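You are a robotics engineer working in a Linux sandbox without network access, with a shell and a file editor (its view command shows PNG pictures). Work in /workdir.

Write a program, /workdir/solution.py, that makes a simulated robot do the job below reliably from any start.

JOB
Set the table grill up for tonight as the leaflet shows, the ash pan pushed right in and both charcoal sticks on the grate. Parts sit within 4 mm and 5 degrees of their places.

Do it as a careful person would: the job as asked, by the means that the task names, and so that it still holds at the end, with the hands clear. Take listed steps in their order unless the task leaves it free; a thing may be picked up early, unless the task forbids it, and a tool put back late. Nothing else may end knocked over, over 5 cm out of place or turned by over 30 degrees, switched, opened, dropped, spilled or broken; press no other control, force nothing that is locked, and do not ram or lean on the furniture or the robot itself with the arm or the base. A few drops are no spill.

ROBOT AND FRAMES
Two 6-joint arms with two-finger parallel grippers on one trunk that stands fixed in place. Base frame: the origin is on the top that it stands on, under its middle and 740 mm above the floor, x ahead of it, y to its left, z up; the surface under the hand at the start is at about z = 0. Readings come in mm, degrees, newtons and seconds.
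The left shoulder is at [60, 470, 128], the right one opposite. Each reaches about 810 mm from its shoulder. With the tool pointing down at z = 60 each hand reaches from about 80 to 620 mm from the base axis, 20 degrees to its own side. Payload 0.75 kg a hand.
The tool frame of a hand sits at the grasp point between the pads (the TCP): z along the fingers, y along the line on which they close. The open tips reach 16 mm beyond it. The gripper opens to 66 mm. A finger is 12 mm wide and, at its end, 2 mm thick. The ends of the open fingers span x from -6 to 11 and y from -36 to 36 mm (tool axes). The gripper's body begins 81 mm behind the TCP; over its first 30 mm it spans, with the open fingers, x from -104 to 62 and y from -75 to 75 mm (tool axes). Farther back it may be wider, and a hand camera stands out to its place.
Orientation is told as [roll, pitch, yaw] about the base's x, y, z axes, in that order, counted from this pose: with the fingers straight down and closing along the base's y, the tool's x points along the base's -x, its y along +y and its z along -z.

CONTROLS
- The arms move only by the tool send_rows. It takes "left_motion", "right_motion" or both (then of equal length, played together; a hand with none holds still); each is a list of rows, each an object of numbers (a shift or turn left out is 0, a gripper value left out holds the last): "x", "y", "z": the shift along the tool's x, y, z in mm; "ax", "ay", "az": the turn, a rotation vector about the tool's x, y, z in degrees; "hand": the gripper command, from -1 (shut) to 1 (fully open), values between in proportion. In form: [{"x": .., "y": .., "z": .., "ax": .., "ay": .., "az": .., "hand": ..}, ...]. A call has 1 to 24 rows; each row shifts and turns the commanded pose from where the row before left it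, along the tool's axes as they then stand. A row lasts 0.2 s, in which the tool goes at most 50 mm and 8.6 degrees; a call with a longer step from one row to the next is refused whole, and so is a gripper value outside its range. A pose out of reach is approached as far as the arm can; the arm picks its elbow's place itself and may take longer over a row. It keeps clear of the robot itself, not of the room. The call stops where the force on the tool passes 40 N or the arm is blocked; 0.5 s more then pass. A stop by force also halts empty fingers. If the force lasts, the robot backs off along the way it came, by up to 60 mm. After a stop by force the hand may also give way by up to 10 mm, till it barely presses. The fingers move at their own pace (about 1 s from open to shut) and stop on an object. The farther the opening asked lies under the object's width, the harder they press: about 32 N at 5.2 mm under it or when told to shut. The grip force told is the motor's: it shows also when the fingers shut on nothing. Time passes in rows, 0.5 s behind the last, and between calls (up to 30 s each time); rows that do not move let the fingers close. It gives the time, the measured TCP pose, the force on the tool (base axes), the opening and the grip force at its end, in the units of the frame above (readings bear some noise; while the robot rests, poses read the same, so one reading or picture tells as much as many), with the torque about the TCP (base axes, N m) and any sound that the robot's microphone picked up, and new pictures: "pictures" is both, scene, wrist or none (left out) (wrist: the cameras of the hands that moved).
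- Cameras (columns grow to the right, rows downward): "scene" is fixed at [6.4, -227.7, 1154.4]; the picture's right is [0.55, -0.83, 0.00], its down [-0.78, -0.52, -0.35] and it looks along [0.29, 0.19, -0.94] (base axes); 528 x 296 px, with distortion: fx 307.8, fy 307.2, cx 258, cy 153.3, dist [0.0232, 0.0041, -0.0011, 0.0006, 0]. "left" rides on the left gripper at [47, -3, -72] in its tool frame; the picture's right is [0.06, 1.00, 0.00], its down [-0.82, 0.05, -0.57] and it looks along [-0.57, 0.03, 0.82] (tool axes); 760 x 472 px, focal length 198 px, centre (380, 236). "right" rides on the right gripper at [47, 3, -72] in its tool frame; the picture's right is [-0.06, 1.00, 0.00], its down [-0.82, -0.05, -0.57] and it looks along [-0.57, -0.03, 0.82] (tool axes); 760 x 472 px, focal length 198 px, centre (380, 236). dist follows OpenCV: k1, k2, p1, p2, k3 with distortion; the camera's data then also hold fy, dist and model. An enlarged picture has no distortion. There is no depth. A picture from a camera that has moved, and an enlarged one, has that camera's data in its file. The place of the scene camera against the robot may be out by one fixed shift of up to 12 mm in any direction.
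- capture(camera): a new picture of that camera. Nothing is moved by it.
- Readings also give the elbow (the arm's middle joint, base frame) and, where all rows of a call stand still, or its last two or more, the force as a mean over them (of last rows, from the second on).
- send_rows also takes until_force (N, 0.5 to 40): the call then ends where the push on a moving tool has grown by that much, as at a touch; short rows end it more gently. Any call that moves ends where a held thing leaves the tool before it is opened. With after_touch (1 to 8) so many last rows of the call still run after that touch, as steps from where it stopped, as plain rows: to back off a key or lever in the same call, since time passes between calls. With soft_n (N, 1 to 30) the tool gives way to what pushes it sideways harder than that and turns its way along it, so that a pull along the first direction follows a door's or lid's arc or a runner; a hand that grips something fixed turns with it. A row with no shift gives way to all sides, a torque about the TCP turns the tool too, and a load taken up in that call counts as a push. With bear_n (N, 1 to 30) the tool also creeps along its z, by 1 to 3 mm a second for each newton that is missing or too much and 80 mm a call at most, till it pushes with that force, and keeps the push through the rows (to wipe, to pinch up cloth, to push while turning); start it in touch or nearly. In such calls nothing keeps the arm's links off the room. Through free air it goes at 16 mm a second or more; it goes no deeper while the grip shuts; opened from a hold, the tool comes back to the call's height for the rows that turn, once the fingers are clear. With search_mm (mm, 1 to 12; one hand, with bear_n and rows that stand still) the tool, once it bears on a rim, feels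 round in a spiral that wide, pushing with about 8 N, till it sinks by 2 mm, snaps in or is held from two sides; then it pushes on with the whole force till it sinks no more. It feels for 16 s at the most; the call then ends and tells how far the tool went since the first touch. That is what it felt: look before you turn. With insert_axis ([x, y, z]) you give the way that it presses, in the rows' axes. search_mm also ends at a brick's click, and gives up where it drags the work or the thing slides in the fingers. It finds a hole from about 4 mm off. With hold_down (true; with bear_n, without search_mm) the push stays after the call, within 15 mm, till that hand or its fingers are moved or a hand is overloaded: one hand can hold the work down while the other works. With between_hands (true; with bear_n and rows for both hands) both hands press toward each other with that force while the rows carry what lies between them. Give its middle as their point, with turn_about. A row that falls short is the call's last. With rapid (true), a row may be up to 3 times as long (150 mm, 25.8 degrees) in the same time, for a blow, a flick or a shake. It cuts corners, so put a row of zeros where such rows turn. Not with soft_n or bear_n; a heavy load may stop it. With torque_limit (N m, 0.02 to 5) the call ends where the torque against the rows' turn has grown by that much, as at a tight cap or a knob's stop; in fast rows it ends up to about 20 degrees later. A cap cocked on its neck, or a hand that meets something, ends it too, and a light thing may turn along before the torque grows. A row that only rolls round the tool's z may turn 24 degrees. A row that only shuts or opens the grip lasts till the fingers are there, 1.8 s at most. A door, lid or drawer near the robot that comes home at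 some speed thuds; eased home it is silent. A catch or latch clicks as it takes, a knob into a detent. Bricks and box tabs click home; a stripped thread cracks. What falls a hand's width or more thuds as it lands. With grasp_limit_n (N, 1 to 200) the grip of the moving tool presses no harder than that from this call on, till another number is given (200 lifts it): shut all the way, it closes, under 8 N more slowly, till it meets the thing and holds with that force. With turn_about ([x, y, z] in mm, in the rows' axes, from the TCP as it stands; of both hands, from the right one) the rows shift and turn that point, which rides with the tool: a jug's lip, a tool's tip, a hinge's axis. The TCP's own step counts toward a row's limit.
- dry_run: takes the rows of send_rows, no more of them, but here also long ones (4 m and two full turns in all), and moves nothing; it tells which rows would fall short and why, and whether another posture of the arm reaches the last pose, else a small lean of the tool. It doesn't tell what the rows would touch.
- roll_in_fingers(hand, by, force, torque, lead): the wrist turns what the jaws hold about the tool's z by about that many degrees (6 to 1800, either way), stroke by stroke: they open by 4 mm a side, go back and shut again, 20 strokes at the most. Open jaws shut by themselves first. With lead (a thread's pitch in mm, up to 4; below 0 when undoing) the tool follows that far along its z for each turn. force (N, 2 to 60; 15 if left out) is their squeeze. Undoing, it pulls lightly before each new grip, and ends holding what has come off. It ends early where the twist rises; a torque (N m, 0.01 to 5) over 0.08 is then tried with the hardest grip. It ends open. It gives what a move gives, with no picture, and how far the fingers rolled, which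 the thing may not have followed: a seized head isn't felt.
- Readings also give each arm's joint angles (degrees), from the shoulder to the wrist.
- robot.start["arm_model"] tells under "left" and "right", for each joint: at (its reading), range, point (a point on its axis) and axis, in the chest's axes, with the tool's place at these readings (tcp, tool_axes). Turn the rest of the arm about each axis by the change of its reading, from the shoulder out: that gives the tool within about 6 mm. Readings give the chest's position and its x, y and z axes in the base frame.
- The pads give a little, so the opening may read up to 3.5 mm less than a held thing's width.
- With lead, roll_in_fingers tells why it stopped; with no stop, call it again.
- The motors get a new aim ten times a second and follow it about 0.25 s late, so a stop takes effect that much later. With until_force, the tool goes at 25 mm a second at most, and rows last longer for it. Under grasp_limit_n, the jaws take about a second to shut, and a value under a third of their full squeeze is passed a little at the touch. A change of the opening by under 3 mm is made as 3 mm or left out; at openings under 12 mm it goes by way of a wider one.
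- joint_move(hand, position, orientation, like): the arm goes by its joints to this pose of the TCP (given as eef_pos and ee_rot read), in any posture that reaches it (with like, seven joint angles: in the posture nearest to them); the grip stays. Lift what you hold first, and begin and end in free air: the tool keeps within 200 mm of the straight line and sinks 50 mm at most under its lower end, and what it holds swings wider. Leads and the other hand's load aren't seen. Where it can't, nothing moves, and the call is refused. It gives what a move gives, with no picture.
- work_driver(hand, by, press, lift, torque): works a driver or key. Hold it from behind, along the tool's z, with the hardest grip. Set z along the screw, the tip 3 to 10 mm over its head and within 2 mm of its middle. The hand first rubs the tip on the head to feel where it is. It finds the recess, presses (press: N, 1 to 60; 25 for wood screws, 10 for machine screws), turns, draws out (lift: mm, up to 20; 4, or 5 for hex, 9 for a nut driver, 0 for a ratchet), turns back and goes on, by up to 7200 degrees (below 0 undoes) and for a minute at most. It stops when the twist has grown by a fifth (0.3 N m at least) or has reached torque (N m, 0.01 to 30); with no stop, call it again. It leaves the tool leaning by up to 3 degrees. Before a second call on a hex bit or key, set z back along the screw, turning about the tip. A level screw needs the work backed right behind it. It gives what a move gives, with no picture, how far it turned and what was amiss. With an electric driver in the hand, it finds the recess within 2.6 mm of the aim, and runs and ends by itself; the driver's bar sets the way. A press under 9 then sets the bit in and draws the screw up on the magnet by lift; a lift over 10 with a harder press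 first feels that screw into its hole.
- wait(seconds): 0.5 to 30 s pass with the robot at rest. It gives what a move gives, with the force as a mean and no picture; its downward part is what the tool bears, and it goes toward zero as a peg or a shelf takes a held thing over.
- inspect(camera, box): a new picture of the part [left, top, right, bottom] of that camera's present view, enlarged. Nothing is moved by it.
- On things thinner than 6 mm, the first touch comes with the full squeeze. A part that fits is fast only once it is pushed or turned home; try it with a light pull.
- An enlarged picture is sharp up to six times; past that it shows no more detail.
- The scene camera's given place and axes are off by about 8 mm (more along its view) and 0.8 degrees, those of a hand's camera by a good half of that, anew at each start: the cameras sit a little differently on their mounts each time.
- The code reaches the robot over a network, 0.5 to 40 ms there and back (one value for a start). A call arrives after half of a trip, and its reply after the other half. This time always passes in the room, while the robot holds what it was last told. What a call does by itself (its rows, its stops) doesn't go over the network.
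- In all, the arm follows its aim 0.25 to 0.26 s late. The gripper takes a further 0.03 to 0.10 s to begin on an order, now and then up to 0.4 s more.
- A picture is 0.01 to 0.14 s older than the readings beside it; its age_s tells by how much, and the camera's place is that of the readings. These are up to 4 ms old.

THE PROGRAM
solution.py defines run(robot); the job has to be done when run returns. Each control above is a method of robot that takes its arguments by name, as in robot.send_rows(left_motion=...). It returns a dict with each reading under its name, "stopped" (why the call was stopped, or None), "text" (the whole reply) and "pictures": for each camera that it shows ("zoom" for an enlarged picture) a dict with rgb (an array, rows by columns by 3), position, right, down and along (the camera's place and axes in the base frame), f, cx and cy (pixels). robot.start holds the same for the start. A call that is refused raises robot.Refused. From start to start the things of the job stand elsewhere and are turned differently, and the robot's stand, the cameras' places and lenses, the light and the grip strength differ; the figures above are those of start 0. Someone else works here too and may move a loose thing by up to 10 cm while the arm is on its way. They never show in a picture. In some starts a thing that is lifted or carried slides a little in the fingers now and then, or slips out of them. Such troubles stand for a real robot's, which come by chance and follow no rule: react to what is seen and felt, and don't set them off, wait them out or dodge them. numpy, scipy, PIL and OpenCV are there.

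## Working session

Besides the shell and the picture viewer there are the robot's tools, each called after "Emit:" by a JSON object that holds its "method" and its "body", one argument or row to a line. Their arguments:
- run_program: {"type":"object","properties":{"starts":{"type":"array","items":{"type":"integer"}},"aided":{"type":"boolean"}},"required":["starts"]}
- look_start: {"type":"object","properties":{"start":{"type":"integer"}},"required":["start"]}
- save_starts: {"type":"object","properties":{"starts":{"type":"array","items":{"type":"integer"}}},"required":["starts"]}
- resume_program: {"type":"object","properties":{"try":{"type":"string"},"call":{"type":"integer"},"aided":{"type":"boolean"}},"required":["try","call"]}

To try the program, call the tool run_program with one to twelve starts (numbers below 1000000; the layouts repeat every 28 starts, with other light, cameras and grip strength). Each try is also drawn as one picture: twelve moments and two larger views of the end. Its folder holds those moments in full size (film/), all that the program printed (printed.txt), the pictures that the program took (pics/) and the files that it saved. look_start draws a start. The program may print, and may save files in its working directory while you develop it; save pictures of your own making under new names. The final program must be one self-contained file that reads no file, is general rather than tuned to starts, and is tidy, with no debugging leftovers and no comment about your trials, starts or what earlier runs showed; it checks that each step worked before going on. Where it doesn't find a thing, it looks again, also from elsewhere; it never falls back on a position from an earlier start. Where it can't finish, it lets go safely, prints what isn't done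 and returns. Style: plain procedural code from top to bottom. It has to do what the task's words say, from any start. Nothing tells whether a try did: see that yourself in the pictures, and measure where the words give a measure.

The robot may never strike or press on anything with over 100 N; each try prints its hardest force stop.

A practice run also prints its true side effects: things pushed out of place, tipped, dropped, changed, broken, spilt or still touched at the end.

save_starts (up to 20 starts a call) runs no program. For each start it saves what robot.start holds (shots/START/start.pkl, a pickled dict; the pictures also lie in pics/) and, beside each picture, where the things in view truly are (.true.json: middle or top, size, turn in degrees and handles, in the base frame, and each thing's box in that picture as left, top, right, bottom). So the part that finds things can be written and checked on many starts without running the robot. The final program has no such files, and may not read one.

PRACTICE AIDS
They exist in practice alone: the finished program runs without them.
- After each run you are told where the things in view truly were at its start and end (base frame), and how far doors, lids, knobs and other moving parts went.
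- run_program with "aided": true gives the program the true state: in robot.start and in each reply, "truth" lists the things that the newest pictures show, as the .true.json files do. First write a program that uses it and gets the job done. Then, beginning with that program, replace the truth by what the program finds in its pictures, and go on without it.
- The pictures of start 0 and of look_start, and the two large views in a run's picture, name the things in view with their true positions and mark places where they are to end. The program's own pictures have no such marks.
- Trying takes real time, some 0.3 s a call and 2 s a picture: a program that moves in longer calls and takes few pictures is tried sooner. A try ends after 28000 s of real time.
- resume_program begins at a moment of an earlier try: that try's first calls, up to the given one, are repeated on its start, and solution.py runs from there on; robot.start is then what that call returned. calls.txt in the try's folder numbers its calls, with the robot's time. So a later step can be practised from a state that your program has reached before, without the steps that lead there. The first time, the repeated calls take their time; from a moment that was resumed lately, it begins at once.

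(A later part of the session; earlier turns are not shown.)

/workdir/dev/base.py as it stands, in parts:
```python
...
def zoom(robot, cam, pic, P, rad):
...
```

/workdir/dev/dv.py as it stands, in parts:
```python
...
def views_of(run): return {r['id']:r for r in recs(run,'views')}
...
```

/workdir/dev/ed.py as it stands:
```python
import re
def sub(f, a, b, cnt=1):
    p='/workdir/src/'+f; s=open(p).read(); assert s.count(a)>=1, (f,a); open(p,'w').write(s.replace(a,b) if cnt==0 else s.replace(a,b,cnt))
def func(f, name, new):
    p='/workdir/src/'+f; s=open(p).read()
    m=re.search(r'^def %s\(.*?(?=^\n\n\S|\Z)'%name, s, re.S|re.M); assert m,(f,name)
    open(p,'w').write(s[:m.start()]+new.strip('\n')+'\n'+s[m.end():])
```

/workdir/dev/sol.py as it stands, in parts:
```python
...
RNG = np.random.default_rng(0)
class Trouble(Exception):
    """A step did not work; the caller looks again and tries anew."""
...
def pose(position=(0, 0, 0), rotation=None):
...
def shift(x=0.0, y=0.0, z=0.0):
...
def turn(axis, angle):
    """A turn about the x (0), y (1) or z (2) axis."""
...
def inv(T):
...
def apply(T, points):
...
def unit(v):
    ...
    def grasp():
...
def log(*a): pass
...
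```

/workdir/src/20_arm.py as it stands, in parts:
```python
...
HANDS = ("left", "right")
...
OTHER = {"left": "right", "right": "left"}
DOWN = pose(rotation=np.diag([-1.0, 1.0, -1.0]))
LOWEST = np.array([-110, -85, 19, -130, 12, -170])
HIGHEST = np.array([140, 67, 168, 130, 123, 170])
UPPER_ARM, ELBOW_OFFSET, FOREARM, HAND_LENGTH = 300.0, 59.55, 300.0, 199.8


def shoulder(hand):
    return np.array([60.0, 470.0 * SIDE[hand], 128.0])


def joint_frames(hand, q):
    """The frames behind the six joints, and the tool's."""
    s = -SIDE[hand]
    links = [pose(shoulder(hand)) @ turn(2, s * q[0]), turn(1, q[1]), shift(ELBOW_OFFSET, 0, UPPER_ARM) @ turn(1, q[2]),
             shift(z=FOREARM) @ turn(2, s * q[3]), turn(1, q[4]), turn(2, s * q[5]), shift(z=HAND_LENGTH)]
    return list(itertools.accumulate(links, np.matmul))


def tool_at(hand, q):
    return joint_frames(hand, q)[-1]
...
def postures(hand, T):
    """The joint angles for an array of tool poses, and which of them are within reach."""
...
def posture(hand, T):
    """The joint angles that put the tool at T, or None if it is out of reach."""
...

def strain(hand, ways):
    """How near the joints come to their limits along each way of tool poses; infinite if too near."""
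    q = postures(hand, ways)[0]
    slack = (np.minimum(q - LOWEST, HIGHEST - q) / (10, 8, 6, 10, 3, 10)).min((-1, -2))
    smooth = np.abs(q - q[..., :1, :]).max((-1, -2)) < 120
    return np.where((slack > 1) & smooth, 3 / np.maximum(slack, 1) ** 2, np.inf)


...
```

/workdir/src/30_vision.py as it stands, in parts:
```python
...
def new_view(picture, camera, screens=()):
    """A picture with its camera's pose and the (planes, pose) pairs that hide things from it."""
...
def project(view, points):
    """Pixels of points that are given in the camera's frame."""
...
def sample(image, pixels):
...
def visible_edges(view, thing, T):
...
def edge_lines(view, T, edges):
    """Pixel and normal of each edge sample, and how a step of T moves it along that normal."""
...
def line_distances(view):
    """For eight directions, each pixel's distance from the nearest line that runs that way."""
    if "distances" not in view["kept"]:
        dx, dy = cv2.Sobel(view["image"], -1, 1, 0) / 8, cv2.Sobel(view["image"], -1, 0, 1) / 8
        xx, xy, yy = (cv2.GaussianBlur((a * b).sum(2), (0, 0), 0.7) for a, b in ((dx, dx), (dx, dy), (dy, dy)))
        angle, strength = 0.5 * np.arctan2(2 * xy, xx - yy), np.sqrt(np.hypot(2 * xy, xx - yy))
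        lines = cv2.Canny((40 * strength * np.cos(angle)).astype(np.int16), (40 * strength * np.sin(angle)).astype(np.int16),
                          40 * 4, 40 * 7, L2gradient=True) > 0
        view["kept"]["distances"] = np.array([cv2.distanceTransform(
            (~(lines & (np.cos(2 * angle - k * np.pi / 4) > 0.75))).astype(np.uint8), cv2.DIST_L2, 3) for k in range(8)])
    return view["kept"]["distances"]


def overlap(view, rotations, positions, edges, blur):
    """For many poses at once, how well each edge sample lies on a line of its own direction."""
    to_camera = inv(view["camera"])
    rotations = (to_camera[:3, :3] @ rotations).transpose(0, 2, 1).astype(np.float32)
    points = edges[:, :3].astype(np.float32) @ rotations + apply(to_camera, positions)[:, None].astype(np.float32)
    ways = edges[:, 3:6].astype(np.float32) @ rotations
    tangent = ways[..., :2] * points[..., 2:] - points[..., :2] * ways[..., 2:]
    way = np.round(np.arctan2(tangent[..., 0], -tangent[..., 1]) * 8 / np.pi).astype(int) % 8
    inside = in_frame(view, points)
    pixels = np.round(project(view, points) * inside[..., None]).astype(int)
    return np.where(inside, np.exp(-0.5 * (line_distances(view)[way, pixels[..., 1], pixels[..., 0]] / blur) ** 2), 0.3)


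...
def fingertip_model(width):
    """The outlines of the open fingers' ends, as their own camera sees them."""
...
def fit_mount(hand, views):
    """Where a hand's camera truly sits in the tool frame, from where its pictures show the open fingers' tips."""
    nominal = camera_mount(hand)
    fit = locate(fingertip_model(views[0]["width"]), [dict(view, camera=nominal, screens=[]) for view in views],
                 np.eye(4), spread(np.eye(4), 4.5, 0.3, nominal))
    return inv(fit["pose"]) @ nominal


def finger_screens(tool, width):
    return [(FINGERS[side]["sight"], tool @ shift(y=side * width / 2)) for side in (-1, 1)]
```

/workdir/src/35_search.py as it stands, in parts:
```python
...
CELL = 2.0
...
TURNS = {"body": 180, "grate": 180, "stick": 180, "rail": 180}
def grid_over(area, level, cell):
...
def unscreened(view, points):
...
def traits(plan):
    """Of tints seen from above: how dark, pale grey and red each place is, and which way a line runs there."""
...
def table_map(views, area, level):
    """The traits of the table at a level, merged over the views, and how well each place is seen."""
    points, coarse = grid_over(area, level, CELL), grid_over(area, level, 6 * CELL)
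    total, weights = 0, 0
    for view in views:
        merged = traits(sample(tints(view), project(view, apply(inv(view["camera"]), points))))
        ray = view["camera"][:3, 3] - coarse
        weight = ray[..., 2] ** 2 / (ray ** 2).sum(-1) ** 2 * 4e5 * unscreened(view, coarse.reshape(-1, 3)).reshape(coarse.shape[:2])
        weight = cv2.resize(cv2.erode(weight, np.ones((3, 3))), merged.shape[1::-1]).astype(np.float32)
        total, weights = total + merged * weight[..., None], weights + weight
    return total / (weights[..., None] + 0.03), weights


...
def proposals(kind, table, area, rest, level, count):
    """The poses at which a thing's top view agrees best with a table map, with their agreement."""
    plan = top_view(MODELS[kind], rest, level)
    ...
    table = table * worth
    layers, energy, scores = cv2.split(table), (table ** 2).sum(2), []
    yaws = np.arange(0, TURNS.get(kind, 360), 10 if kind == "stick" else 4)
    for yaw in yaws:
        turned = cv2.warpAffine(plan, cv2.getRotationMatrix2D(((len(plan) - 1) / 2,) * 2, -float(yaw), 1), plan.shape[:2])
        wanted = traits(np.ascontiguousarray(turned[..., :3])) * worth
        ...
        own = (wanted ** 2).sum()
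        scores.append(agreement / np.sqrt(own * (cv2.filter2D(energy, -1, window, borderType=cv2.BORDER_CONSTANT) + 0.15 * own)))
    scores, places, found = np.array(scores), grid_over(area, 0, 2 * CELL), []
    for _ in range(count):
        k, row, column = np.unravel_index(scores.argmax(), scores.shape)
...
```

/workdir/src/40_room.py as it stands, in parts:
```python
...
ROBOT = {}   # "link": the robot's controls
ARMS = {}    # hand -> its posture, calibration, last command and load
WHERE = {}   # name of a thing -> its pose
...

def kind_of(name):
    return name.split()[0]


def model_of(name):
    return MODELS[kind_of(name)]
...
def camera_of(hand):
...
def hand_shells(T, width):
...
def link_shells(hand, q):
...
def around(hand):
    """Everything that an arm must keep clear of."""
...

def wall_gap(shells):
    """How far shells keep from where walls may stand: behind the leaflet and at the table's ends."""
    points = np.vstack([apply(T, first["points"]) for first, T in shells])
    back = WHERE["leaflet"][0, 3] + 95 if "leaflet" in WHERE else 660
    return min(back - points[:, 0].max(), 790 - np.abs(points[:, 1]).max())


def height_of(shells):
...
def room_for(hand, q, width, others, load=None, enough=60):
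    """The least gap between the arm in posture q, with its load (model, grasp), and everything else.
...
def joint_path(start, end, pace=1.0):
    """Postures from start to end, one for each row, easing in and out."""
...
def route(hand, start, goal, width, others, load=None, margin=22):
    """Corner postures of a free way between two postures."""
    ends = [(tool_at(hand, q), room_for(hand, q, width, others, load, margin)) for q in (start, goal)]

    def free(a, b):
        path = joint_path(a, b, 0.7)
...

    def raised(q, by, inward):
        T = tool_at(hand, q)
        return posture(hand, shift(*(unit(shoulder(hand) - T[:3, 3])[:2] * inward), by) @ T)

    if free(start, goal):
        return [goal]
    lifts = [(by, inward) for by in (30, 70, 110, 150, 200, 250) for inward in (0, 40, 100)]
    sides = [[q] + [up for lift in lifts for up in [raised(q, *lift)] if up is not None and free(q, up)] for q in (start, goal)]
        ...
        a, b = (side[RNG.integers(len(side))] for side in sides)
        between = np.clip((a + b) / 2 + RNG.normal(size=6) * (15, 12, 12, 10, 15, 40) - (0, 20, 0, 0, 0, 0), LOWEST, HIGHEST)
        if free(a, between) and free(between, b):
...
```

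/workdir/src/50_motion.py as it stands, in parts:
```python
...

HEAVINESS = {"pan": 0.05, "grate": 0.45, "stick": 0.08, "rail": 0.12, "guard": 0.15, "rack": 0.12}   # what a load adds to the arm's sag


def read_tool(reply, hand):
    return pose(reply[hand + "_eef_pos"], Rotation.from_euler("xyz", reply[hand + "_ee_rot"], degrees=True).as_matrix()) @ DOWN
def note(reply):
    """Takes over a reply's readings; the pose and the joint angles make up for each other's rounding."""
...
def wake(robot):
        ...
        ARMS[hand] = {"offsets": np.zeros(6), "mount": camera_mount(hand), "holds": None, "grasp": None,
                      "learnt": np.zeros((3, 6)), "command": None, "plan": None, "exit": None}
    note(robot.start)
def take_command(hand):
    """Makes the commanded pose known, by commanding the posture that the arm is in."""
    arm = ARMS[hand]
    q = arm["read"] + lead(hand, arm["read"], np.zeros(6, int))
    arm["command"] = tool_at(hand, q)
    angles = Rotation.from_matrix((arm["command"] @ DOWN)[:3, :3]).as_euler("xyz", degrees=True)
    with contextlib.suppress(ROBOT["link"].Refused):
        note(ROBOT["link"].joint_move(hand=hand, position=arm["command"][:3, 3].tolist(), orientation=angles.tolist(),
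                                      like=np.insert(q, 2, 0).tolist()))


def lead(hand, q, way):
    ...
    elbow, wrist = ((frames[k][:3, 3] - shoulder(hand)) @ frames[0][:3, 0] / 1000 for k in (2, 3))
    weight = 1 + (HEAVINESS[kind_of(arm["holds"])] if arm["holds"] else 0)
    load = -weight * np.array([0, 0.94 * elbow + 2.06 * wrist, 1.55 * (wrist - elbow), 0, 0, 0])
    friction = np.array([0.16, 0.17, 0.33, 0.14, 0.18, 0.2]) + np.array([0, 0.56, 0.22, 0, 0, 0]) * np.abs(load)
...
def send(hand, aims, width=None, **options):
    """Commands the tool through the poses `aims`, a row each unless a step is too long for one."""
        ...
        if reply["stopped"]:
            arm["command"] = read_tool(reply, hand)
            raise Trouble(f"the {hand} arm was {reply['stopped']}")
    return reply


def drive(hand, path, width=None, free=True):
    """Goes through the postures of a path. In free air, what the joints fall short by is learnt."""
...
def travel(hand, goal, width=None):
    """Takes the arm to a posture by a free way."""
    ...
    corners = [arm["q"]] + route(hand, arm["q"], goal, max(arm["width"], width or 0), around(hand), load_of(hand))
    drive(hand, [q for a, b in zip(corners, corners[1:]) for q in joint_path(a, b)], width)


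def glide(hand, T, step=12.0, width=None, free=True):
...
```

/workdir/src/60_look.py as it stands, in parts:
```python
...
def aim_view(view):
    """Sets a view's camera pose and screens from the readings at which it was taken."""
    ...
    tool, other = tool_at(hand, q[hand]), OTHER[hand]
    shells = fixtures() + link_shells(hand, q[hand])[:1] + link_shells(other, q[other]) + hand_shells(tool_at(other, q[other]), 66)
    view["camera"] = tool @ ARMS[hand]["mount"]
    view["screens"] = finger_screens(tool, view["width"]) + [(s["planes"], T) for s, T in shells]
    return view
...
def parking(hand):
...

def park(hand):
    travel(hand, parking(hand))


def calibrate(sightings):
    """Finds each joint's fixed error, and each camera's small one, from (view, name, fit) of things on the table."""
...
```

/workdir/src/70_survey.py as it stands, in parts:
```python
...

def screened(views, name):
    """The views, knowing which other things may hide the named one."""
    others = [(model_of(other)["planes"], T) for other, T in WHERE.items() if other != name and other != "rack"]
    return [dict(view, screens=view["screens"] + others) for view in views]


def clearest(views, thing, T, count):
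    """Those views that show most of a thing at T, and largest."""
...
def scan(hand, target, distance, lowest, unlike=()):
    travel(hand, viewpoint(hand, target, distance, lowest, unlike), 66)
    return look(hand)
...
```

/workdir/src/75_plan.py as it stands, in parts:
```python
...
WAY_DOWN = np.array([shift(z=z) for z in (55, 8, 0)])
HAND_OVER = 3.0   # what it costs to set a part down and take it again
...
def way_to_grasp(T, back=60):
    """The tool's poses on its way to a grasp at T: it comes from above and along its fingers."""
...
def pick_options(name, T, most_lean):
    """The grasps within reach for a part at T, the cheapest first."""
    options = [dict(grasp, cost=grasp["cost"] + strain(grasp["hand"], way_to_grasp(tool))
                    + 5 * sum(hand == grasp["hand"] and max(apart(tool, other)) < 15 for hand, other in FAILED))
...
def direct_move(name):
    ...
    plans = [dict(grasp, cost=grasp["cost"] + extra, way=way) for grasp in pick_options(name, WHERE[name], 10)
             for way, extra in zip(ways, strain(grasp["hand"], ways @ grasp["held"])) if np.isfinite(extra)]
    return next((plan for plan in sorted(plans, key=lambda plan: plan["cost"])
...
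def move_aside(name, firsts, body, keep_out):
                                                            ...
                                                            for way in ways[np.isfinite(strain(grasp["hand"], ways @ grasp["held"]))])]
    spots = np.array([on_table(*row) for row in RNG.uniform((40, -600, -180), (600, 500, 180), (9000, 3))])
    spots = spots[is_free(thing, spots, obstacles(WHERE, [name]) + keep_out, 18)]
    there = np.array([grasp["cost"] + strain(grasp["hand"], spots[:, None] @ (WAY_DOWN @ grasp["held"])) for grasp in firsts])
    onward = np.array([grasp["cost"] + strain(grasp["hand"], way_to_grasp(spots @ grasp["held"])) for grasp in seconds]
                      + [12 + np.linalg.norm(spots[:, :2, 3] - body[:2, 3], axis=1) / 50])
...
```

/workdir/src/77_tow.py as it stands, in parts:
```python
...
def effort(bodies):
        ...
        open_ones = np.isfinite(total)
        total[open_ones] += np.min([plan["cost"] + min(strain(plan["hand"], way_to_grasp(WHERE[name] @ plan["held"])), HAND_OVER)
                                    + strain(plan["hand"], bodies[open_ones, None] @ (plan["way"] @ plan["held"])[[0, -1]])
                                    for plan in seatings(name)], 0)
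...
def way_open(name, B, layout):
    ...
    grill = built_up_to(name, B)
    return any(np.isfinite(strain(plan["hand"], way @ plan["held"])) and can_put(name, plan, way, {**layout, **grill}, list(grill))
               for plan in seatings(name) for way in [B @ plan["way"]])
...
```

View /tmp/m.png

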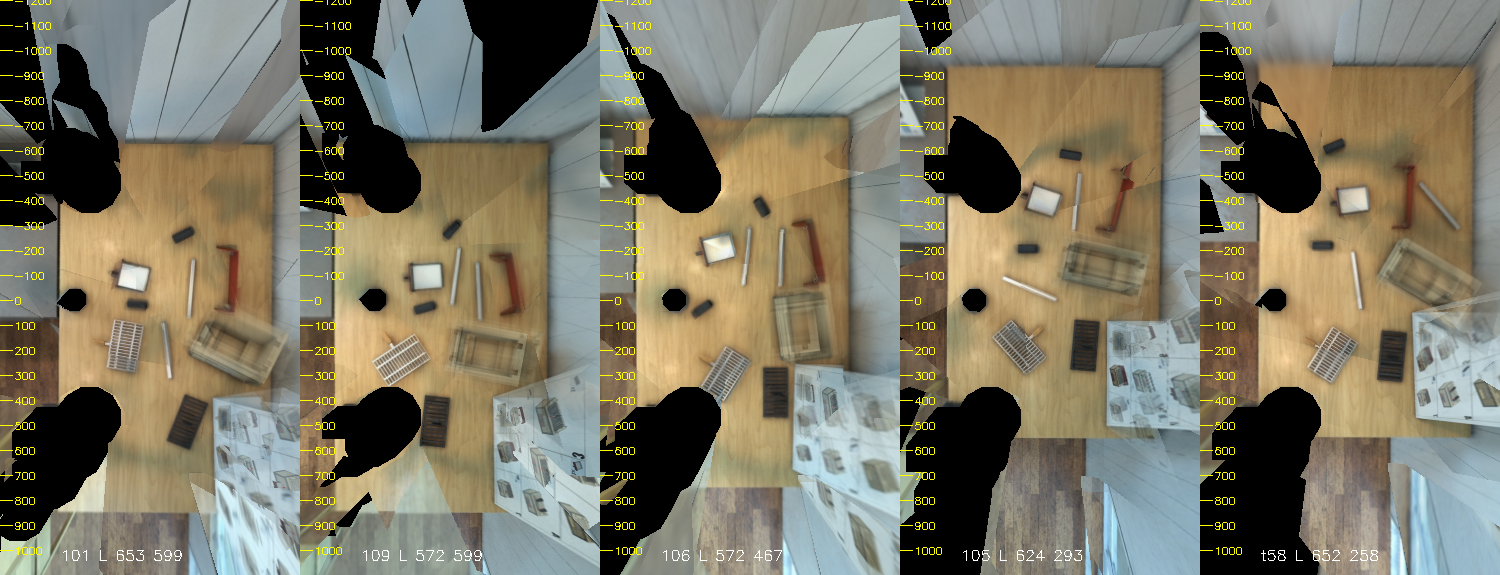

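```bash
cd /workdir && python3 - <<'EOF'
import os,glob,json,numpy as np,cv2
fs=sorted(glob.glob('runs/022_start107/pics/*.png'),key=lambda f:os.path.getmtime(f)); print(fs[:3],len(fs))
calls=dict((int(l.split()[0]),float(l.split()[1])) for l in open('runs/022_start107/calls.txt') if l[0].isdigit())
t=np.array([os.path.getmtime(f) for f in fs]); print(t[-1]-t[0])
import sys; sys.path.insert(0,'dev')
from dv import *
V=views_of('022_start107'); c=np.array([V[i]['call'] for i in sorted(V)]); print(len(c))
n=min(len(c),len(t)); t=t[-n:]; c=c[-n:]; s=np.array([calls.get(k-1,0) for k in c])
X=np.c_[np.ones(n-1),np.diff(c),np.diff(s)]; y=np.diff(t)
for a,b in ((0,120),(120,250),(300,n)): print(np.linalg.lstsq(X[a:b],y[a:b],rcond=None)[0])
for f in sorted(glob.glob('runs/00*/pics/*zoom.png'))[::6][:8]: d=json.load(open(f[:-3]+'json')); print(f,cv2.imread(f).shape,d['f'],d['cx'],d['cy'])
EOF
grep -n "inspect" dev/exp*.py | head -5 | cut -c1-220
```

```text
['runs/022_start107/pics/090_right.png', 'runs/022_start107/pics/014_left.png', 'runs/022_start107/pics/1285_left.png'] 378
0.0
374
[0. 0. 0.]
[0. 0. 0.]
[0. 0. 0.]
runs/004_start1/pics/001_zoom.png (296, 528, 3) 1039.3 580.9 333.1
runs/005_start1/pics/008_zoom.png (472, 760, 3) 817.6 355.2 859.0
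runs/006_start10/pics/022_zoom.png (472, 760, 3) 570.6 376.7 460.8
runs/006_start10/pics/064_zoom.png (472, 760, 3) 470.6 383.1 437.3
runs/006_start10/pics/096_zoom.png (472, 760, 3) 567.2 374.1 444.4
runs/006_start10/pics/144_zoom.png (472, 760, 3) 543.1 378.5 454.2
runs/007_start10/pics/011_zoom.png (472, 760, 3) 599.5 358.8 170.0
runs/008_start11/pics/081_zoom.png (472, 760, 3) 494.9 380.0 239.7
```

```bash
cd /workdir && grep -h -n -B6 "inspect" dev/base.py dev/exp3.py | head -30 | cut -c1-200; python3 - <<'EOF'
import json
for f in ('runs/006_start10/pics/022_zoom.json','runs/005_start1/pics/008_zoom.json'): print(json.load(open(f)))
EOF
grep -E "^(21|22|23) " runs/006_start10/calls.txt; ls runs/006_start10/pics | head -30 | tr '\n' ' '; ls runs/005_start1/pics | tr '\n' ' '
```

```text
44-    return np.stack([pic['cx'] + pic['f'] * (d @ pic['right']) / z, pic['cy'] + pic['f'] * (d @ pic['down']) / z], -1)
45-def zoom(robot, cam, pic, P, rad):
46-    c = proj(pic, P); H, W = pic['rgb'].shape[:2]
47-    s = pic['f']*rad/((np.array(P)-pic['position'])@pic['along'])
48-    sx = min(s*W/H, W/2); sy = sx*H/W
49-    x = np.clip(c[0], sx, W-sx); y = np.clip(c[1], sy, H-sy)
50:    return robot.inspect(camera=cam, box=[float(x-sx),float(y-sy),float(x+sx),float(y+sy)])['pictures']['zoom']
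{'position': [340.6, 301.5, 318.8], 'right': [0.9978, 0.0541, -0.0404], 'down': [0.0608, -0.4618, 0.8848], 'along': [0.0292, -0.8853, -0.4641], 'f': 570.6, 'cx': 376.7, 'cy': 460.8, 'age_s': 0.079}
{'position': [441.9, 415.8, 251.3], 'right': [-0.0332, 0.9983, -0.0467], 'down': [-0.0726, 0.0442, 0.9964], 'along': [0.9968, 0.0364, 0.0711], 'f': 817.6, 'cx': 355.2, 'cy': 859.0, 'age_s': 0.028}
21 15.4 s wait
22 16.1 s joint_move
23 19.0 s joint_move
000_left.json 000_left.png 000_right.json 000_right.png 000_scene.json 000_scene.png 004_left.json 004_left.png 005_zoom.json 005_zoom.png 010_left.json 010_left.png 011_zoom.json 011_zoom.png 016_left.json 016_left.png 017_zoom.json 017_zoom.png 021_left.json 021_left.png 022_zoom.json 022_zoom.png 028_left.json 028_left.png 029_zoom.json 029_zoom.png 035_left.json 035_left.png 036_zoom.json 036_zoom.png 000_left.json 000_left.png 000_right.json 000_right.png 000_scene.json 000_scene.png 003_left.json 003_left.png 004_zoom.json 004_zoom.png 005_zoom.json 005_zoom.png 006_zoom.json 006_zoom.png 007_zoom.json 007_zoom.png 008_zoom.json 008_zoom.png 009_zoom.json 009_zoom.png 010_zoom.json 010_zoom.png 
```

```bash
cd /workdir && for f in runs/02[12]*/log.txt; do awk -v f=$(dirname $f | cut -c6-) '/ shut /{s=$0; n=NR} /STOP.*held thing/{split($0,a,"stopped "); print f, "|", substr(s,1,50), "|", $1,$2, substr(a[2],1,22), "| lines since", NR-n}' $f; done; grep -B14 "stick 1 is not where" runs/022_start101/log.txt | cut -c1-120; grep -B12 "row 1 (left" runs/022_start110/log.txt | cut -c1-120 | head -14
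```

```text
021_start58 | 824 t1451 shut rail 1 [ 0.1  0.  -0.4] 13.2 | 826 t1454 in row 6 (right hand): | lines since 1
021_start58 | 1270 t2156 shut guard [-0.5 -0.1 -1.3] 2.4 | 1277 t2171 in row 5 (right hand): | lines since 3
021_start58 | 1905 t3206 shut rail 1 [ 0.2  0.1 -0.4] 13.2 | 1907 t3210 in row 6 (right hand): | lines since 1
021_start63 | 238 t522 shut grate [ 0.7  0.4 -0.3] 7.7 | 240 t526 in row 6 (right hand): | lines since 1
021_start63 | 370 t748 shut rail 1 [-1.2 -0.9 -0.1] 13.3 | 372 t751 in row 4 (right hand): | lines since 1
022_start105 | 336 t671 shut rail 1 [-1.2  0.1  0.3] 13.2 | 338 t675 in row 5 (right hand): | lines since 1
022_start106 | 632 t1340 shut stick 2 [-0.3  0.1 -0.5] 34.9 | 634 t1344 in row 6 (left hand):  | lines since 1
022_start109 | 213 t464 shut rail 1 [-0.2 -0.1  0.9] 13.3 | 215 t468 in row 6 (left hand):  | lines since 1
022_start110 | 401 t824 shut rail 2 [-0.5  1.1 -0.1] 13.3 | 403 t828 in row 6 (right hand): | lines since 1
022_start110 | 491 t1027 shut guard [-0.1  0.8 -0.7] 2.3 | 494 t1032 in row 1 (left hand):  | lines since 1
182 t358 load grate #47 0.58/0.39/381 [-0.1 -0.3 -0.1 -0.   0.1 -0. ]
182 t358 observe body #47 0.67/0.53/101 [-0.   0.  -0.3  0.1 -0.1 -0. ]
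182 t358 observe body #47 0.67/0.53/101 [ 0.   0.  -0.3  0.1 -0.1 -0. ]
183 t359 settled grate [ 0.5 -0.  -0.3 -0.1  0.   0.2]
184 t360 ease [-0.4 -0.9 -2.4  0.1  0.1 -0. ] [ 0.4 -1.1  7.2]
185 t362 load grate #48 0.59/0.44/383 [ 0.   0.2  0.1 -0.   0.   0. ]
185 t362 observe body #48 0.76/0.71/97 [ 0.   0.2 -0.   0.  -0.  -0. ]
185 t362 observe body #48 0.76/0.71/97 [ 0.1  0.1 -0.   0.  -0.  -0. ]
185 t362 down grate [ 0.8  0.9 -0.5 -0.2 -0.  -0.1] [1.4 0.7]
191 t370 observe body #49 0.88/0.79/215 [-0.2 -0.3  0.  -0.1 -0.   0. ]
191 t370 observe grate #49 0.61/0.40/528 [ 0.6  0.6  0.6  0.  -0.  -0. ]
191 t370 sits grate [ 0.6  0.6 -0.6  0.  -0.   0. ]
191 t370 aside stick 1 ('right', (0, 0), array([ 0.,  0., -1.]), array([227.4, -65.7]))
194 t381 observe stick 1 #50 0.09/0.04/191 [ 9.1 -4.  -0.3  0.   0.  -0.9]
194 t381 TROUBLE the stick 1 is not where it should be
467 t972 shut guard [-0.1  0.2 -1.1] 2.3
470 t976 load guard #130 0.93/0.93/168 [ 0.  -0.7  0.5 -0.6 -0.  -0. ]
473 t988 load guard #131 0.92/0.92/169 [-0.  -0.   0.2 -0.1  0.  -0. ]
475 t992 ease [-0.3 -0.4 -1.6 -0.  -0.   0.1] [0.7 3.3 9. ]
480 t998 observe guard #132 0.89/0.89/142 [-0.3  0.1  0.  -0.1 -0.  -0.2]
480 t998 plan guard left [ 0.5  0.  -0.9]
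485 t1019 observe guard #133 0.94/0.94/202 [ 1.7 -1.7  0.2 -0.2 -0.   0.1]
487 t1022 observe guard #134 0.94/0.95/211 [-0.4  0.1  0.5 -0.  -0.1  0.1]
488 t1023 ease [ 1.2  0.2 -0.7  0.1 -0.2  0.1] [-0.5  2.5  3.5]
489 t1025 ease [-0.7 -1.   0.4 -0.2 -0.2 -0. ] [-2.7  9.6  2.4]
490 t1026 observe guard #135 0.92/0.92/215 [-0.2  0.1  0.4  0.   0.1 -0. ]
491 t1027 shut guard [-0.1  0.8 -0.7] 2.3
494 t1032 STOP stopped in row 1 (left hand): the held thing left the tool; the commanded pose is now the measured one ti
494 t1032 TROUBLE the left arm was stopped in row 1 (left hand): the held thing left the tool; the commanded pose is now
```

```bash
cd /workdir/dev && export OMP_NUM_THREADS=1 OPENBLAS_NUM_THREADS=1 && for s in 101 103 105 106 107 108 109 110; do echo $s $(grep -E "sits (stick|pan|grate)" ../runs/022_start$s/log.txt | head -4 | sed -E 's/^[0-9]+ t[0-9]+ sits //; s/  +/ /g' | cut -c1-32 | tr '\n' '|') $(grep -c hemmed ../runs/022_start$s/log.txt) $(grep -c " caught " ../runs/022_start$s/log.txt); done; grep -h " shut " ../runs/022*/log.txt | awk '{k=$4; w=$NF; if(!(k in lo)||w<lo[k])lo[k]=w; if(w>hi[k])hi[k]=w} END{for(k in lo)print k,lo[k],hi[k]}'
```

```text
101 pan [ 1.2 0. 1.2 0.1 -0.1 -0.1]|grate [ 0.6 0.6 -0.6 0. -0. 0. ]|stick 1 [ 0.6 0. 0.4 -0.2 -0.1 0|stick 2 [ 0.6 1.3 -0.4 0.1 0.3 -| 1 1
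103 pan [-0.1 0.5 1.1 0.1 0. -0. ]|grate [ 0.6 1.6 -0.6 -0. -0.2 -0|stick 1 [ 0.9 0.8 0.2 -0.1 0.2 0|stick 2 [ 0.7 1. 0.5 -0.1 0. -0.| 2 0
105 pan [ 1. -0.3 0.3 0.2 -0.1 -0.2]|grate [-0.7 0. -0.6 0. 0.1 -0.2]|stick 1 [-0.2 -0.7 0.1 -0. -0.1 |stick 2 [-1.3 0.4 0.6 0.2 -0.1 0| 1 0
106 pan [-0.6 1. 0.4 0.4 0.1 0.1]|grate [ 1. -1.1 -0.5 0. -0.2 0.1|stick 1 [-0.8 -0.3 -0.4 0.2 0.1 |stick 2 [ 0.7 -0.2 -0.7 -0.2 -0.| 0 0
107 pan [ 0.4 1. -0. 0.4 -0. -0.3]|grate [ 0.1 0.7 -0.6 -0.2 -0.2 0|stick 1 [-0.1 0.2 0.2 0.2 0.2 0.|stick 2 [-0.5 0.3 0.1 0.2 -0.1 0| 0 0
108 pan [-0.1 -0.8 0.1 -0.2 -0. -0.4|grate [-0.1 -1.2 -0.9 0.3 0.1 0.|stick 1 [-2.9 -1.3 -0.1 0. 0.2 0|stick 2 [ 0.1 -0.4 0.1 0.1 0. 0.| 0 0
109 pan [-0.2 0.6 0.3 0.3 -0.2 -0.1]|grate [-0.3 -0.5 -0.5 -0.1 -0. 0|stick 1 [ 0.6 -0.5 0.3 0.1 -0.1 |stick 2 [-1.2 0.7 0.5 -0.2 -0.1 | 0 0
110 pan [-0. -0.7 -0.2 -0.1 -0.1 -0.|grate [ 0.2 -0.9 -0.4 0.2 -0.1 0|stick 1 [-2.4 -1.2 0.4 -0.2 0.2 |stick 2 [-0.2 0.4 0.1 0. 0.1 -0.| 0 0
pan 2.9 15.4
guard 2.3 5.2
body 21.8 22.0
rail 13.2 13.3
rack 26.6 27.0
stick 34.6 35.0
grate 7.6 7.8
```

```bash
cd /workdir/dev && python3 - <<'EOF'
from ed import *
# ---- memory
sub('30_vision.py','''        view["kept"]["distances"] = np.array([cv2.distanceTransform(
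            (~(lines & (np.cos(2 * angle - k * np.pi / 4) > 0.75))).astype(np.uint8), cv2.DIST_L2, 3) for k in range(8)])''',
'''        view["kept"]["distances"] = np.array([cv2.convertScaleAbs(cv2.distanceTransform(
            (~(lines & (np.cos(2 * angle - k * np.pi / 4) > 0.75))).astype(np.uint8), cv2.DIST_L2, 3).clip(0, 40), alpha=6) for k in range(8)])''')
sub('30_vision.py',"each pixel's distance from the nearest line that runs that way.","each pixel's distance from the nearest line that runs that way, in sixths of a pixel.")
sub('30_vision.py','pixels[..., 0]] / blur) ** 2)','pixels[..., 0]] / (6 * blur)) ** 2)')
func('35_search.py','tints','''
def tints(view, points):
    """The picture's colours at a grid of points, as logs over the colour of the table's wood."""
    def logs(places):
        return np.log(sample(view["image"], project(view, apply(inv(view["camera"]), places))) + 4)

    if "wood" not in view["kept"]:
        table = grid_over((0, 650, -650, 550), 0, 12)
        shown = logs(table).reshape(-1, 3)[unscreened(view, table.reshape(-1, 3))]
        shown = shown[(shown[:, 0] - shown[:, 1] < 0.45) & (shown[:, 0] - shown[:, 2] > 0.3)]
        view["kept"]["wood"] = (np.median(shown, 0) if len(shown) > 20 else np.log([168, 139, 94])).astype(np.float32)
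    return logs(points) - view["kept"]["wood"]
''')
sub('35_search.py','traits(sample(tints(view), project(view, apply(inv(view["camera"]), points))))','traits(tints(view, points))')
sub('35_search.py','''    layers, energy, scores = cv2.split(table), (table ** 2).sum(2), []
    yaws = np.arange(0, TURNS.get(kind, 360), 10 if kind == "stick" else 4)
    for yaw in yaws:''','''    yaws = np.arange(0, TURNS.get(kind, 360), 10 if kind == "stick" else 4)
    layers, energy, scores = cv2.split(table), (table ** 2).sum(2), np.zeros((len(yaws), *table.shape[:2]), np.float32)
    for yaw, score in zip(yaws, scores):''')
sub('35_search.py','''        scores.append(agreement / np.sqrt(own * (cv2.filter2D(energy, -1, window, borderType=cv2.BORDER_CONSTANT) + 0.15 * own)))
    scores, places, found = np.array(scores), grid_over(area, 0, 2 * CELL), []''','''        score[:] = agreement / np.sqrt(own * (cv2.filter2D(energy, -1, window, borderType=cv2.BORDER_CONSTANT) + 0.15 * own))
    places, found = grid_over(area, 0, 2 * CELL), []''')
sub('30_vision.py','''def finger_screens(''','''def vagueness(view, thing, T):
    """How far a fit from this view would leave a thing's ends in doubt; their height counts less."""
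    slope = edge_lines(view, T, visible_edges(view, thing, T))[2]
    variances = np.diag(np.linalg.inv(slope.T @ slope + 0.01 * np.eye(6)))
    return np.sqrt(variances @ np.array([1, 1, 0.2, 0.5, 0.5, 4]))


def finger_screens(''')
# ---- room
func('40_room.py','wall_gap','''
def wall_gap(shells):
    """How far shells keep from where walls may stand: behind the leaflet, and at the table's right end."""
    points = np.vstack([apply(T, first["points"]) for first, T in shells])
    x, y = WHERE["leaflet"][:2, 3] if "leaflet" in WHERE else (565, 600)
    return min(x + 95 - points[:, 0].max(), points[:, 1].min() - min(y - 1180, -610), 790 - points[:, 1].max())
''')
sub('40_room.py','''        return posture(hand, shift(*(unit(shoulder(hand) - T[:3, 3])[:2] * inward), by) @ T)
''','''        q = posture(hand, shift(*(unit(shoulder(hand) - T[:3, 3])[:2] * inward), by) @ T)
        return q if q is not None and q[2] > lowest[2] else None
''')
sub('40_room.py','''    ends = [(tool_at(hand, q), room_for(hand, q, width, others, load, margin)) for q in (start, goal)]
''','''    ends = [(tool_at(hand, q), room_for(hand, q, width, others, load, margin)) for q in (start, goal)]
    lowest = lowest_with(ARMS[hand]["holds"]) + (0, 0, 6, 0, 0, 0)
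''')
sub('40_room.py','for inward in (0, 40, 100)]','for inward in (0, 40, 90, 150)]')
sub('40_room.py','- (0, 20, 0, 0, 0, 0), LOWEST, HIGHEST)','- (0, 20, 0, 0, 0, 0), lowest, HIGHEST)')
sub('50_motion.py','''HEAVINESS = {"pan": 0.05, "grate": 0.45, "stick": 0.08, "rail": 0.12, "guard": 0.15, "rack": 0.12}   # what a load adds to the arm's sag


''','')
sub('20_arm.py','''UPPER_ARM, ELBOW_OFFSET, FOREARM, HAND_LENGTH = 300.0, 59.55, 300.0, 199.8
''','''UPPER_ARM, ELBOW_OFFSET, FOREARM, HAND_LENGTH = 300.0, 59.55, 300.0, 199.8
HEAVINESS = {"pan": 0.05, "grate": 0.45, "stick": 0.08, "rail": 0.12, "guard": 0.15, "rack": 0.12}   # what a load adds to the arm's sag


def kind_of(name):
    return name.split()[0]


def heaviness(name):
    return HEAVINESS[kind_of(name)] if name else 0.0


def lowest_with(load):
    """The joints' lower limits under a load: on a nearly straight arm, its friction would read as a force that stops it."""
    return LOWEST + (0, 0, 30 * heaviness(load), 0, 0, 0)
''')
sub('40_room.py','''def kind_of(name):
    return name.split()[0]


''','')
sub('50_motion.py','''    weight = 1 + (HEAVINESS[kind_of(arm["holds"])] if arm["holds"] else 0)
    load = -weight * np''','''    load = -(1 + heaviness(arm["holds"])) * np''')
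sub('20_arm.py','def strain(hand, ways):','def strain(hand, ways, load=None):')
sub('20_arm.py','np.minimum(q - LOWEST, HIGHEST - q) / (10','np.minimum(q - lowest_with(load), HIGHEST - q) / (10')
sub('75_plan.py','strain(grasp["hand"], way_to_grasp(tool))','strain(grasp["hand"], way_to_grasp(tool), name)')
sub('75_plan.py','strain(grasp["hand"], ways @ grasp["held"])','strain(grasp["hand"], ways @ grasp["held"], name)',0)
sub('75_plan.py','(WAY_DOWN @ grasp["held"]))','(WAY_DOWN @ grasp["held"]), name)')
sub('75_plan.py','way_to_grasp(spots @ grasp["held"]))','way_to_grasp(spots @ grasp["held"]), name)')
sub('77_tow.py','way_to_grasp(WHERE[name] @ plan["held"])), HAND_OVER)','way_to_grasp(WHERE[name] @ plan["held"]), name), HAND_OVER)')
sub('77_tow.py','(plan["way"] @ plan["held"])[[0, -1]])','(plan["way"] @ plan["held"])[[0, -1]], name)')
sub('77_tow.py','strain(plan["hand"], way @ plan["held"]))','strain(plan["hand"], way @ plan["held"], name))')
sub('75_plan.py','RNG.uniform((40, -600, -180), (600, 500, 180), (9000, 3))','RNG.uniform((40, -600, -180), (600, min(WHERE["leaflet"][1, 3] + 150, 500), 180), (9000, 3))')
# ---- motion
sub('50_motion.py','''"learnt": np.zeros((3, 6)), "command": None, "plan": None, "exit": None}''','''"learnt": np.zeros((3, 6)), "command": read_tool(robot.start, hand), "sure": False, "plan": None, "exit": None,
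                      "lens": new_view(robot.start["pictures"][hand], None)}''')
sub('50_motion.py','''    arm["command"] = tool_at(hand, q)
    angles = Rotation.from_matrix((arm["command"] @ DOWN)[:3, :3]).as_euler("xyz", degrees=True)
    with contextlib.suppress(ROBOT["link"].Refused):
        note(ROBOT["link"].joint_move(hand=hand, position=arm["command"][:3, 3].tolist(), orientation=angles.tolist(),
                                      like=np.insert(q, 2, 0).tolist()))
''','''    T = tool_at(hand, q)
    angles = Rotation.from_matrix((T @ DOWN)[:3, :3]).as_euler("xyz", degrees=True)
    with contextlib.suppress(ROBOT["link"].Refused):
        reply = note(ROBOT["link"].joint_move(hand=hand, position=T[:3, 3].tolist(), orientation=angles.tolist(), like=np.insert(q, 2, 0).tolist()))
        arm["command"], arm["sure"] = T, not reply["stopped"]
''')
sub('50_motion.py','''            arm["command"] = read_tool(reply, hand)
            raise''','''            arm["command"] = read_tool(reply, hand)
            for each in ARMS.values():
                each["sure"] = False
            raise''')
sub('50_motion.py','''    arm = ARMS[hand]
    corners = [arm["q"]]''','''    arm = ARMS[hand]
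    if not arm["sure"]:
        take_command(hand)
    corners = [arm["q"]]''')
sub('50_motion.py','''    drive(hand, [q for a, b in zip(corners, corners[1:]) for q in joint_path(a, b)], width)
''','''    drive(hand, [q for a, b in zip(corners, corners[1:]) for q in joint_path(a, b)], width)
    arm["sure"] &= bool(np.abs(arm["q"] - goal).max() < 1.2)
''')
# ---- looking
sub('60_look.py','hand_shells(tool_at(other, q[other]), 66)','hand_shells(tool_at(other, q[other]), view["widths"][other])')
sub('60_look.py','finger_screens(tool, view["width"])','finger_screens(tool, view["widths"][hand])')
sub('30_vision.py','fingertip_model(views[0]["width"])','fingertip_model(views[0]["widths"][hand])')
func('60_look.py','look','''
def look(hand, names=()):
    """A picture from a hand's camera; with the names of things, enlarged to the part that shows them."""
    lens = ARMS[hand]["lens"]
    if names:
        send(hand, [ARMS[hand]["command"]])
        pixels = project(lens, np.vstack([apply(inv(camera_of(hand)) @ WHERE[name], model_of(name)["points"]) for name in names]))
        size = np.array(lens["image"].shape[1::-1])
        part = size * np.clip(1.12 * (np.ptp(pixels, axis=0) / size).max(), 0.2, 1)
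        corner = np.clip((pixels.min(0) + pixels.max(0) - part) / 2, 0, size - part)
        picture = ROBOT["link"].inspect(camera=hand, box=np.r_[corner, corner + part].round().astype(int).tolist())["pictures"]["zoom"]
    else:
        picture = send(hand, [ARMS[hand]["command"]], pictures="wrist")["pictures"][hand]
    return aim_view(dict(new_view(picture, None), hand=hand, read={h: ARMS[h]["read"] for h in HANDS}, widths={h: ARMS[h]["width"] for h in HANDS}))


def screened(views, name):
    """The views, knowing which other things may hide the named one."""
    others = [(model_of(other)["planes"], T) for other, T in WHERE.items() if other != name and other != "rack"]
    return [dict(view, screens=view["screens"] + others) for view in views]
''')
sub('70_survey.py','''def screened(views, name):
    """The views, knowing which other things may hide the named one."""
    others = [(model_of(other)["planes"], T) for other, T in WHERE.items() if other != name and other != "rack"]
    return [dict(view, screens=view["screens"] + others) for view in views]


''','')
func('60_look.py','viewpoint','''
def viewpoints(hand, target, distance, lowest):
    """Random postures from which the camera looks down at a point, each with its slant and its extra distance."""
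    for way, slant, roll, farther in RNG.uniform((-180, 0, -180, 0), (180, 65, 180, 1), (1200, 4)):
        sight = ARMS[hand]["mount"][:3, 3] + distance * (1 + 1.2 * farther ** 3) * unit(np.array([-0.22, 0, 1]))
        T = pose(target) @ turn(2, way) @ turn(1, slant) @ turn(2, roll) @ DOWN @ pose(-sight)
        q = posture(hand, T)
        if q is not None and T[2, 3] > lowest and 25 < q[2] < 160 and q[4] < 118:
            yield q, slant, farther ** 3


def viewpoint(hand, target, distance, lowest, unlike=()):
    """A free posture from which the camera looks steeply down at a point; with `unlike`, one far from those postures."""
    def cost(option):
        q, slant, farther = option
        novelty = min([np.linalg.norm((q - other) * (1, 1, 1, 1.5, 1, 0.4)) for other in unlike], default=0)
        return slant + 150 * farther + 0.06 * np.abs(q - ARMS[hand]["q"]).sum() - novelty

    for q, _, _ in sorted(viewpoints(hand, target, distance, lowest), key=cost):
        if room_for(hand, q, 66, around(hand), None, 30) > 28:
            return q
    raise Trouble(f"no place for the {hand} camera to look from")


def vantage(hand, scenes):
    """A free posture from which the camera best measures the body and some parts. Each scene has the other arm's
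    posture and the parts' poses at a moment that is to be watched."""
    other, B = OTHER[hand], WHERE["body"]
    busy = [shell for q, _ in scenes for shell in link_shells(other, q) + hand_shells(tool_at(other, q), 66)]
    target = np.mean([apply(B, (0, 0, 90))] + [T[:3, 3] for T in scenes[0][1].values()], 0)
    free = (q for q, _, _ in viewpoints(hand, target, 290, 170) if room_for(hand, q, 66, around(hand) + busy, None, 40) > 38)

    def cost(q):
        total = 0.0005 * np.abs(q - ARMS[hand]["q"]).sum()
        for working, parts in scenes:
            view = aim_view(dict(ARMS[hand]["lens"], hand=hand, widths={hand: 66, other: ARMS[other]["width"]},
                                 read={hand: q - ARMS[hand]["offsets"], other: working - ARMS[other]["offsets"]}))
            total += sum(vagueness(screened([view], name)[0], model_of(name), T) for name, T in dict(parts, body=B).items())
        return total

    best = min(itertools.islice(free, 45), key=cost, default=None)
    if best is None:
        raise Trouble(f"no place for the {hand} camera to watch from")
    log("vantage", hand, best, round(cost(best), 2))  #dev
    return best
''')
func('60_look.py','park','''
def park(hand):
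    if np.abs(ARMS[hand]["q"] - parking(hand)).max() > 8:
        travel(hand, parking(hand))
''')
EOF
grep -n '"width"\]' ../src/*.py | grep view; grep -n "travel(\|park(" ../src/*.py
```

```text
../src/60_look.py:26:    return aim_view(dict(new_view(picture, None), hand=hand, read={h: ARMS[h]["read"] for h in HANDS}, widths={h: ARMS[h]["width"] for h in HANDS}))
../src/60_look.py:69:            view = aim_view(dict(ARMS[hand]["lens"], hand=hand, widths={hand: 66, other: ARMS[other]["width"]},
../src/50_motion.py:91:def travel(hand, goal, width=None):
../src/60_look.py:85:def park(hand):
../src/60_look.py:87:        travel(hand, parking(hand))
../src/70_survey.py:76:    travel(hand, viewpoint(hand, target, distance, lowest, unlike), 66)
../src/70_survey.py:84:    park(hand)
../src/70_survey.py:101:        park(hand)
../src/80_handle.py:91:        park(other)
../src/80_handle.py:92:    travel(hand, q, width)
../src/90_run.py:87:                park(hand)
```

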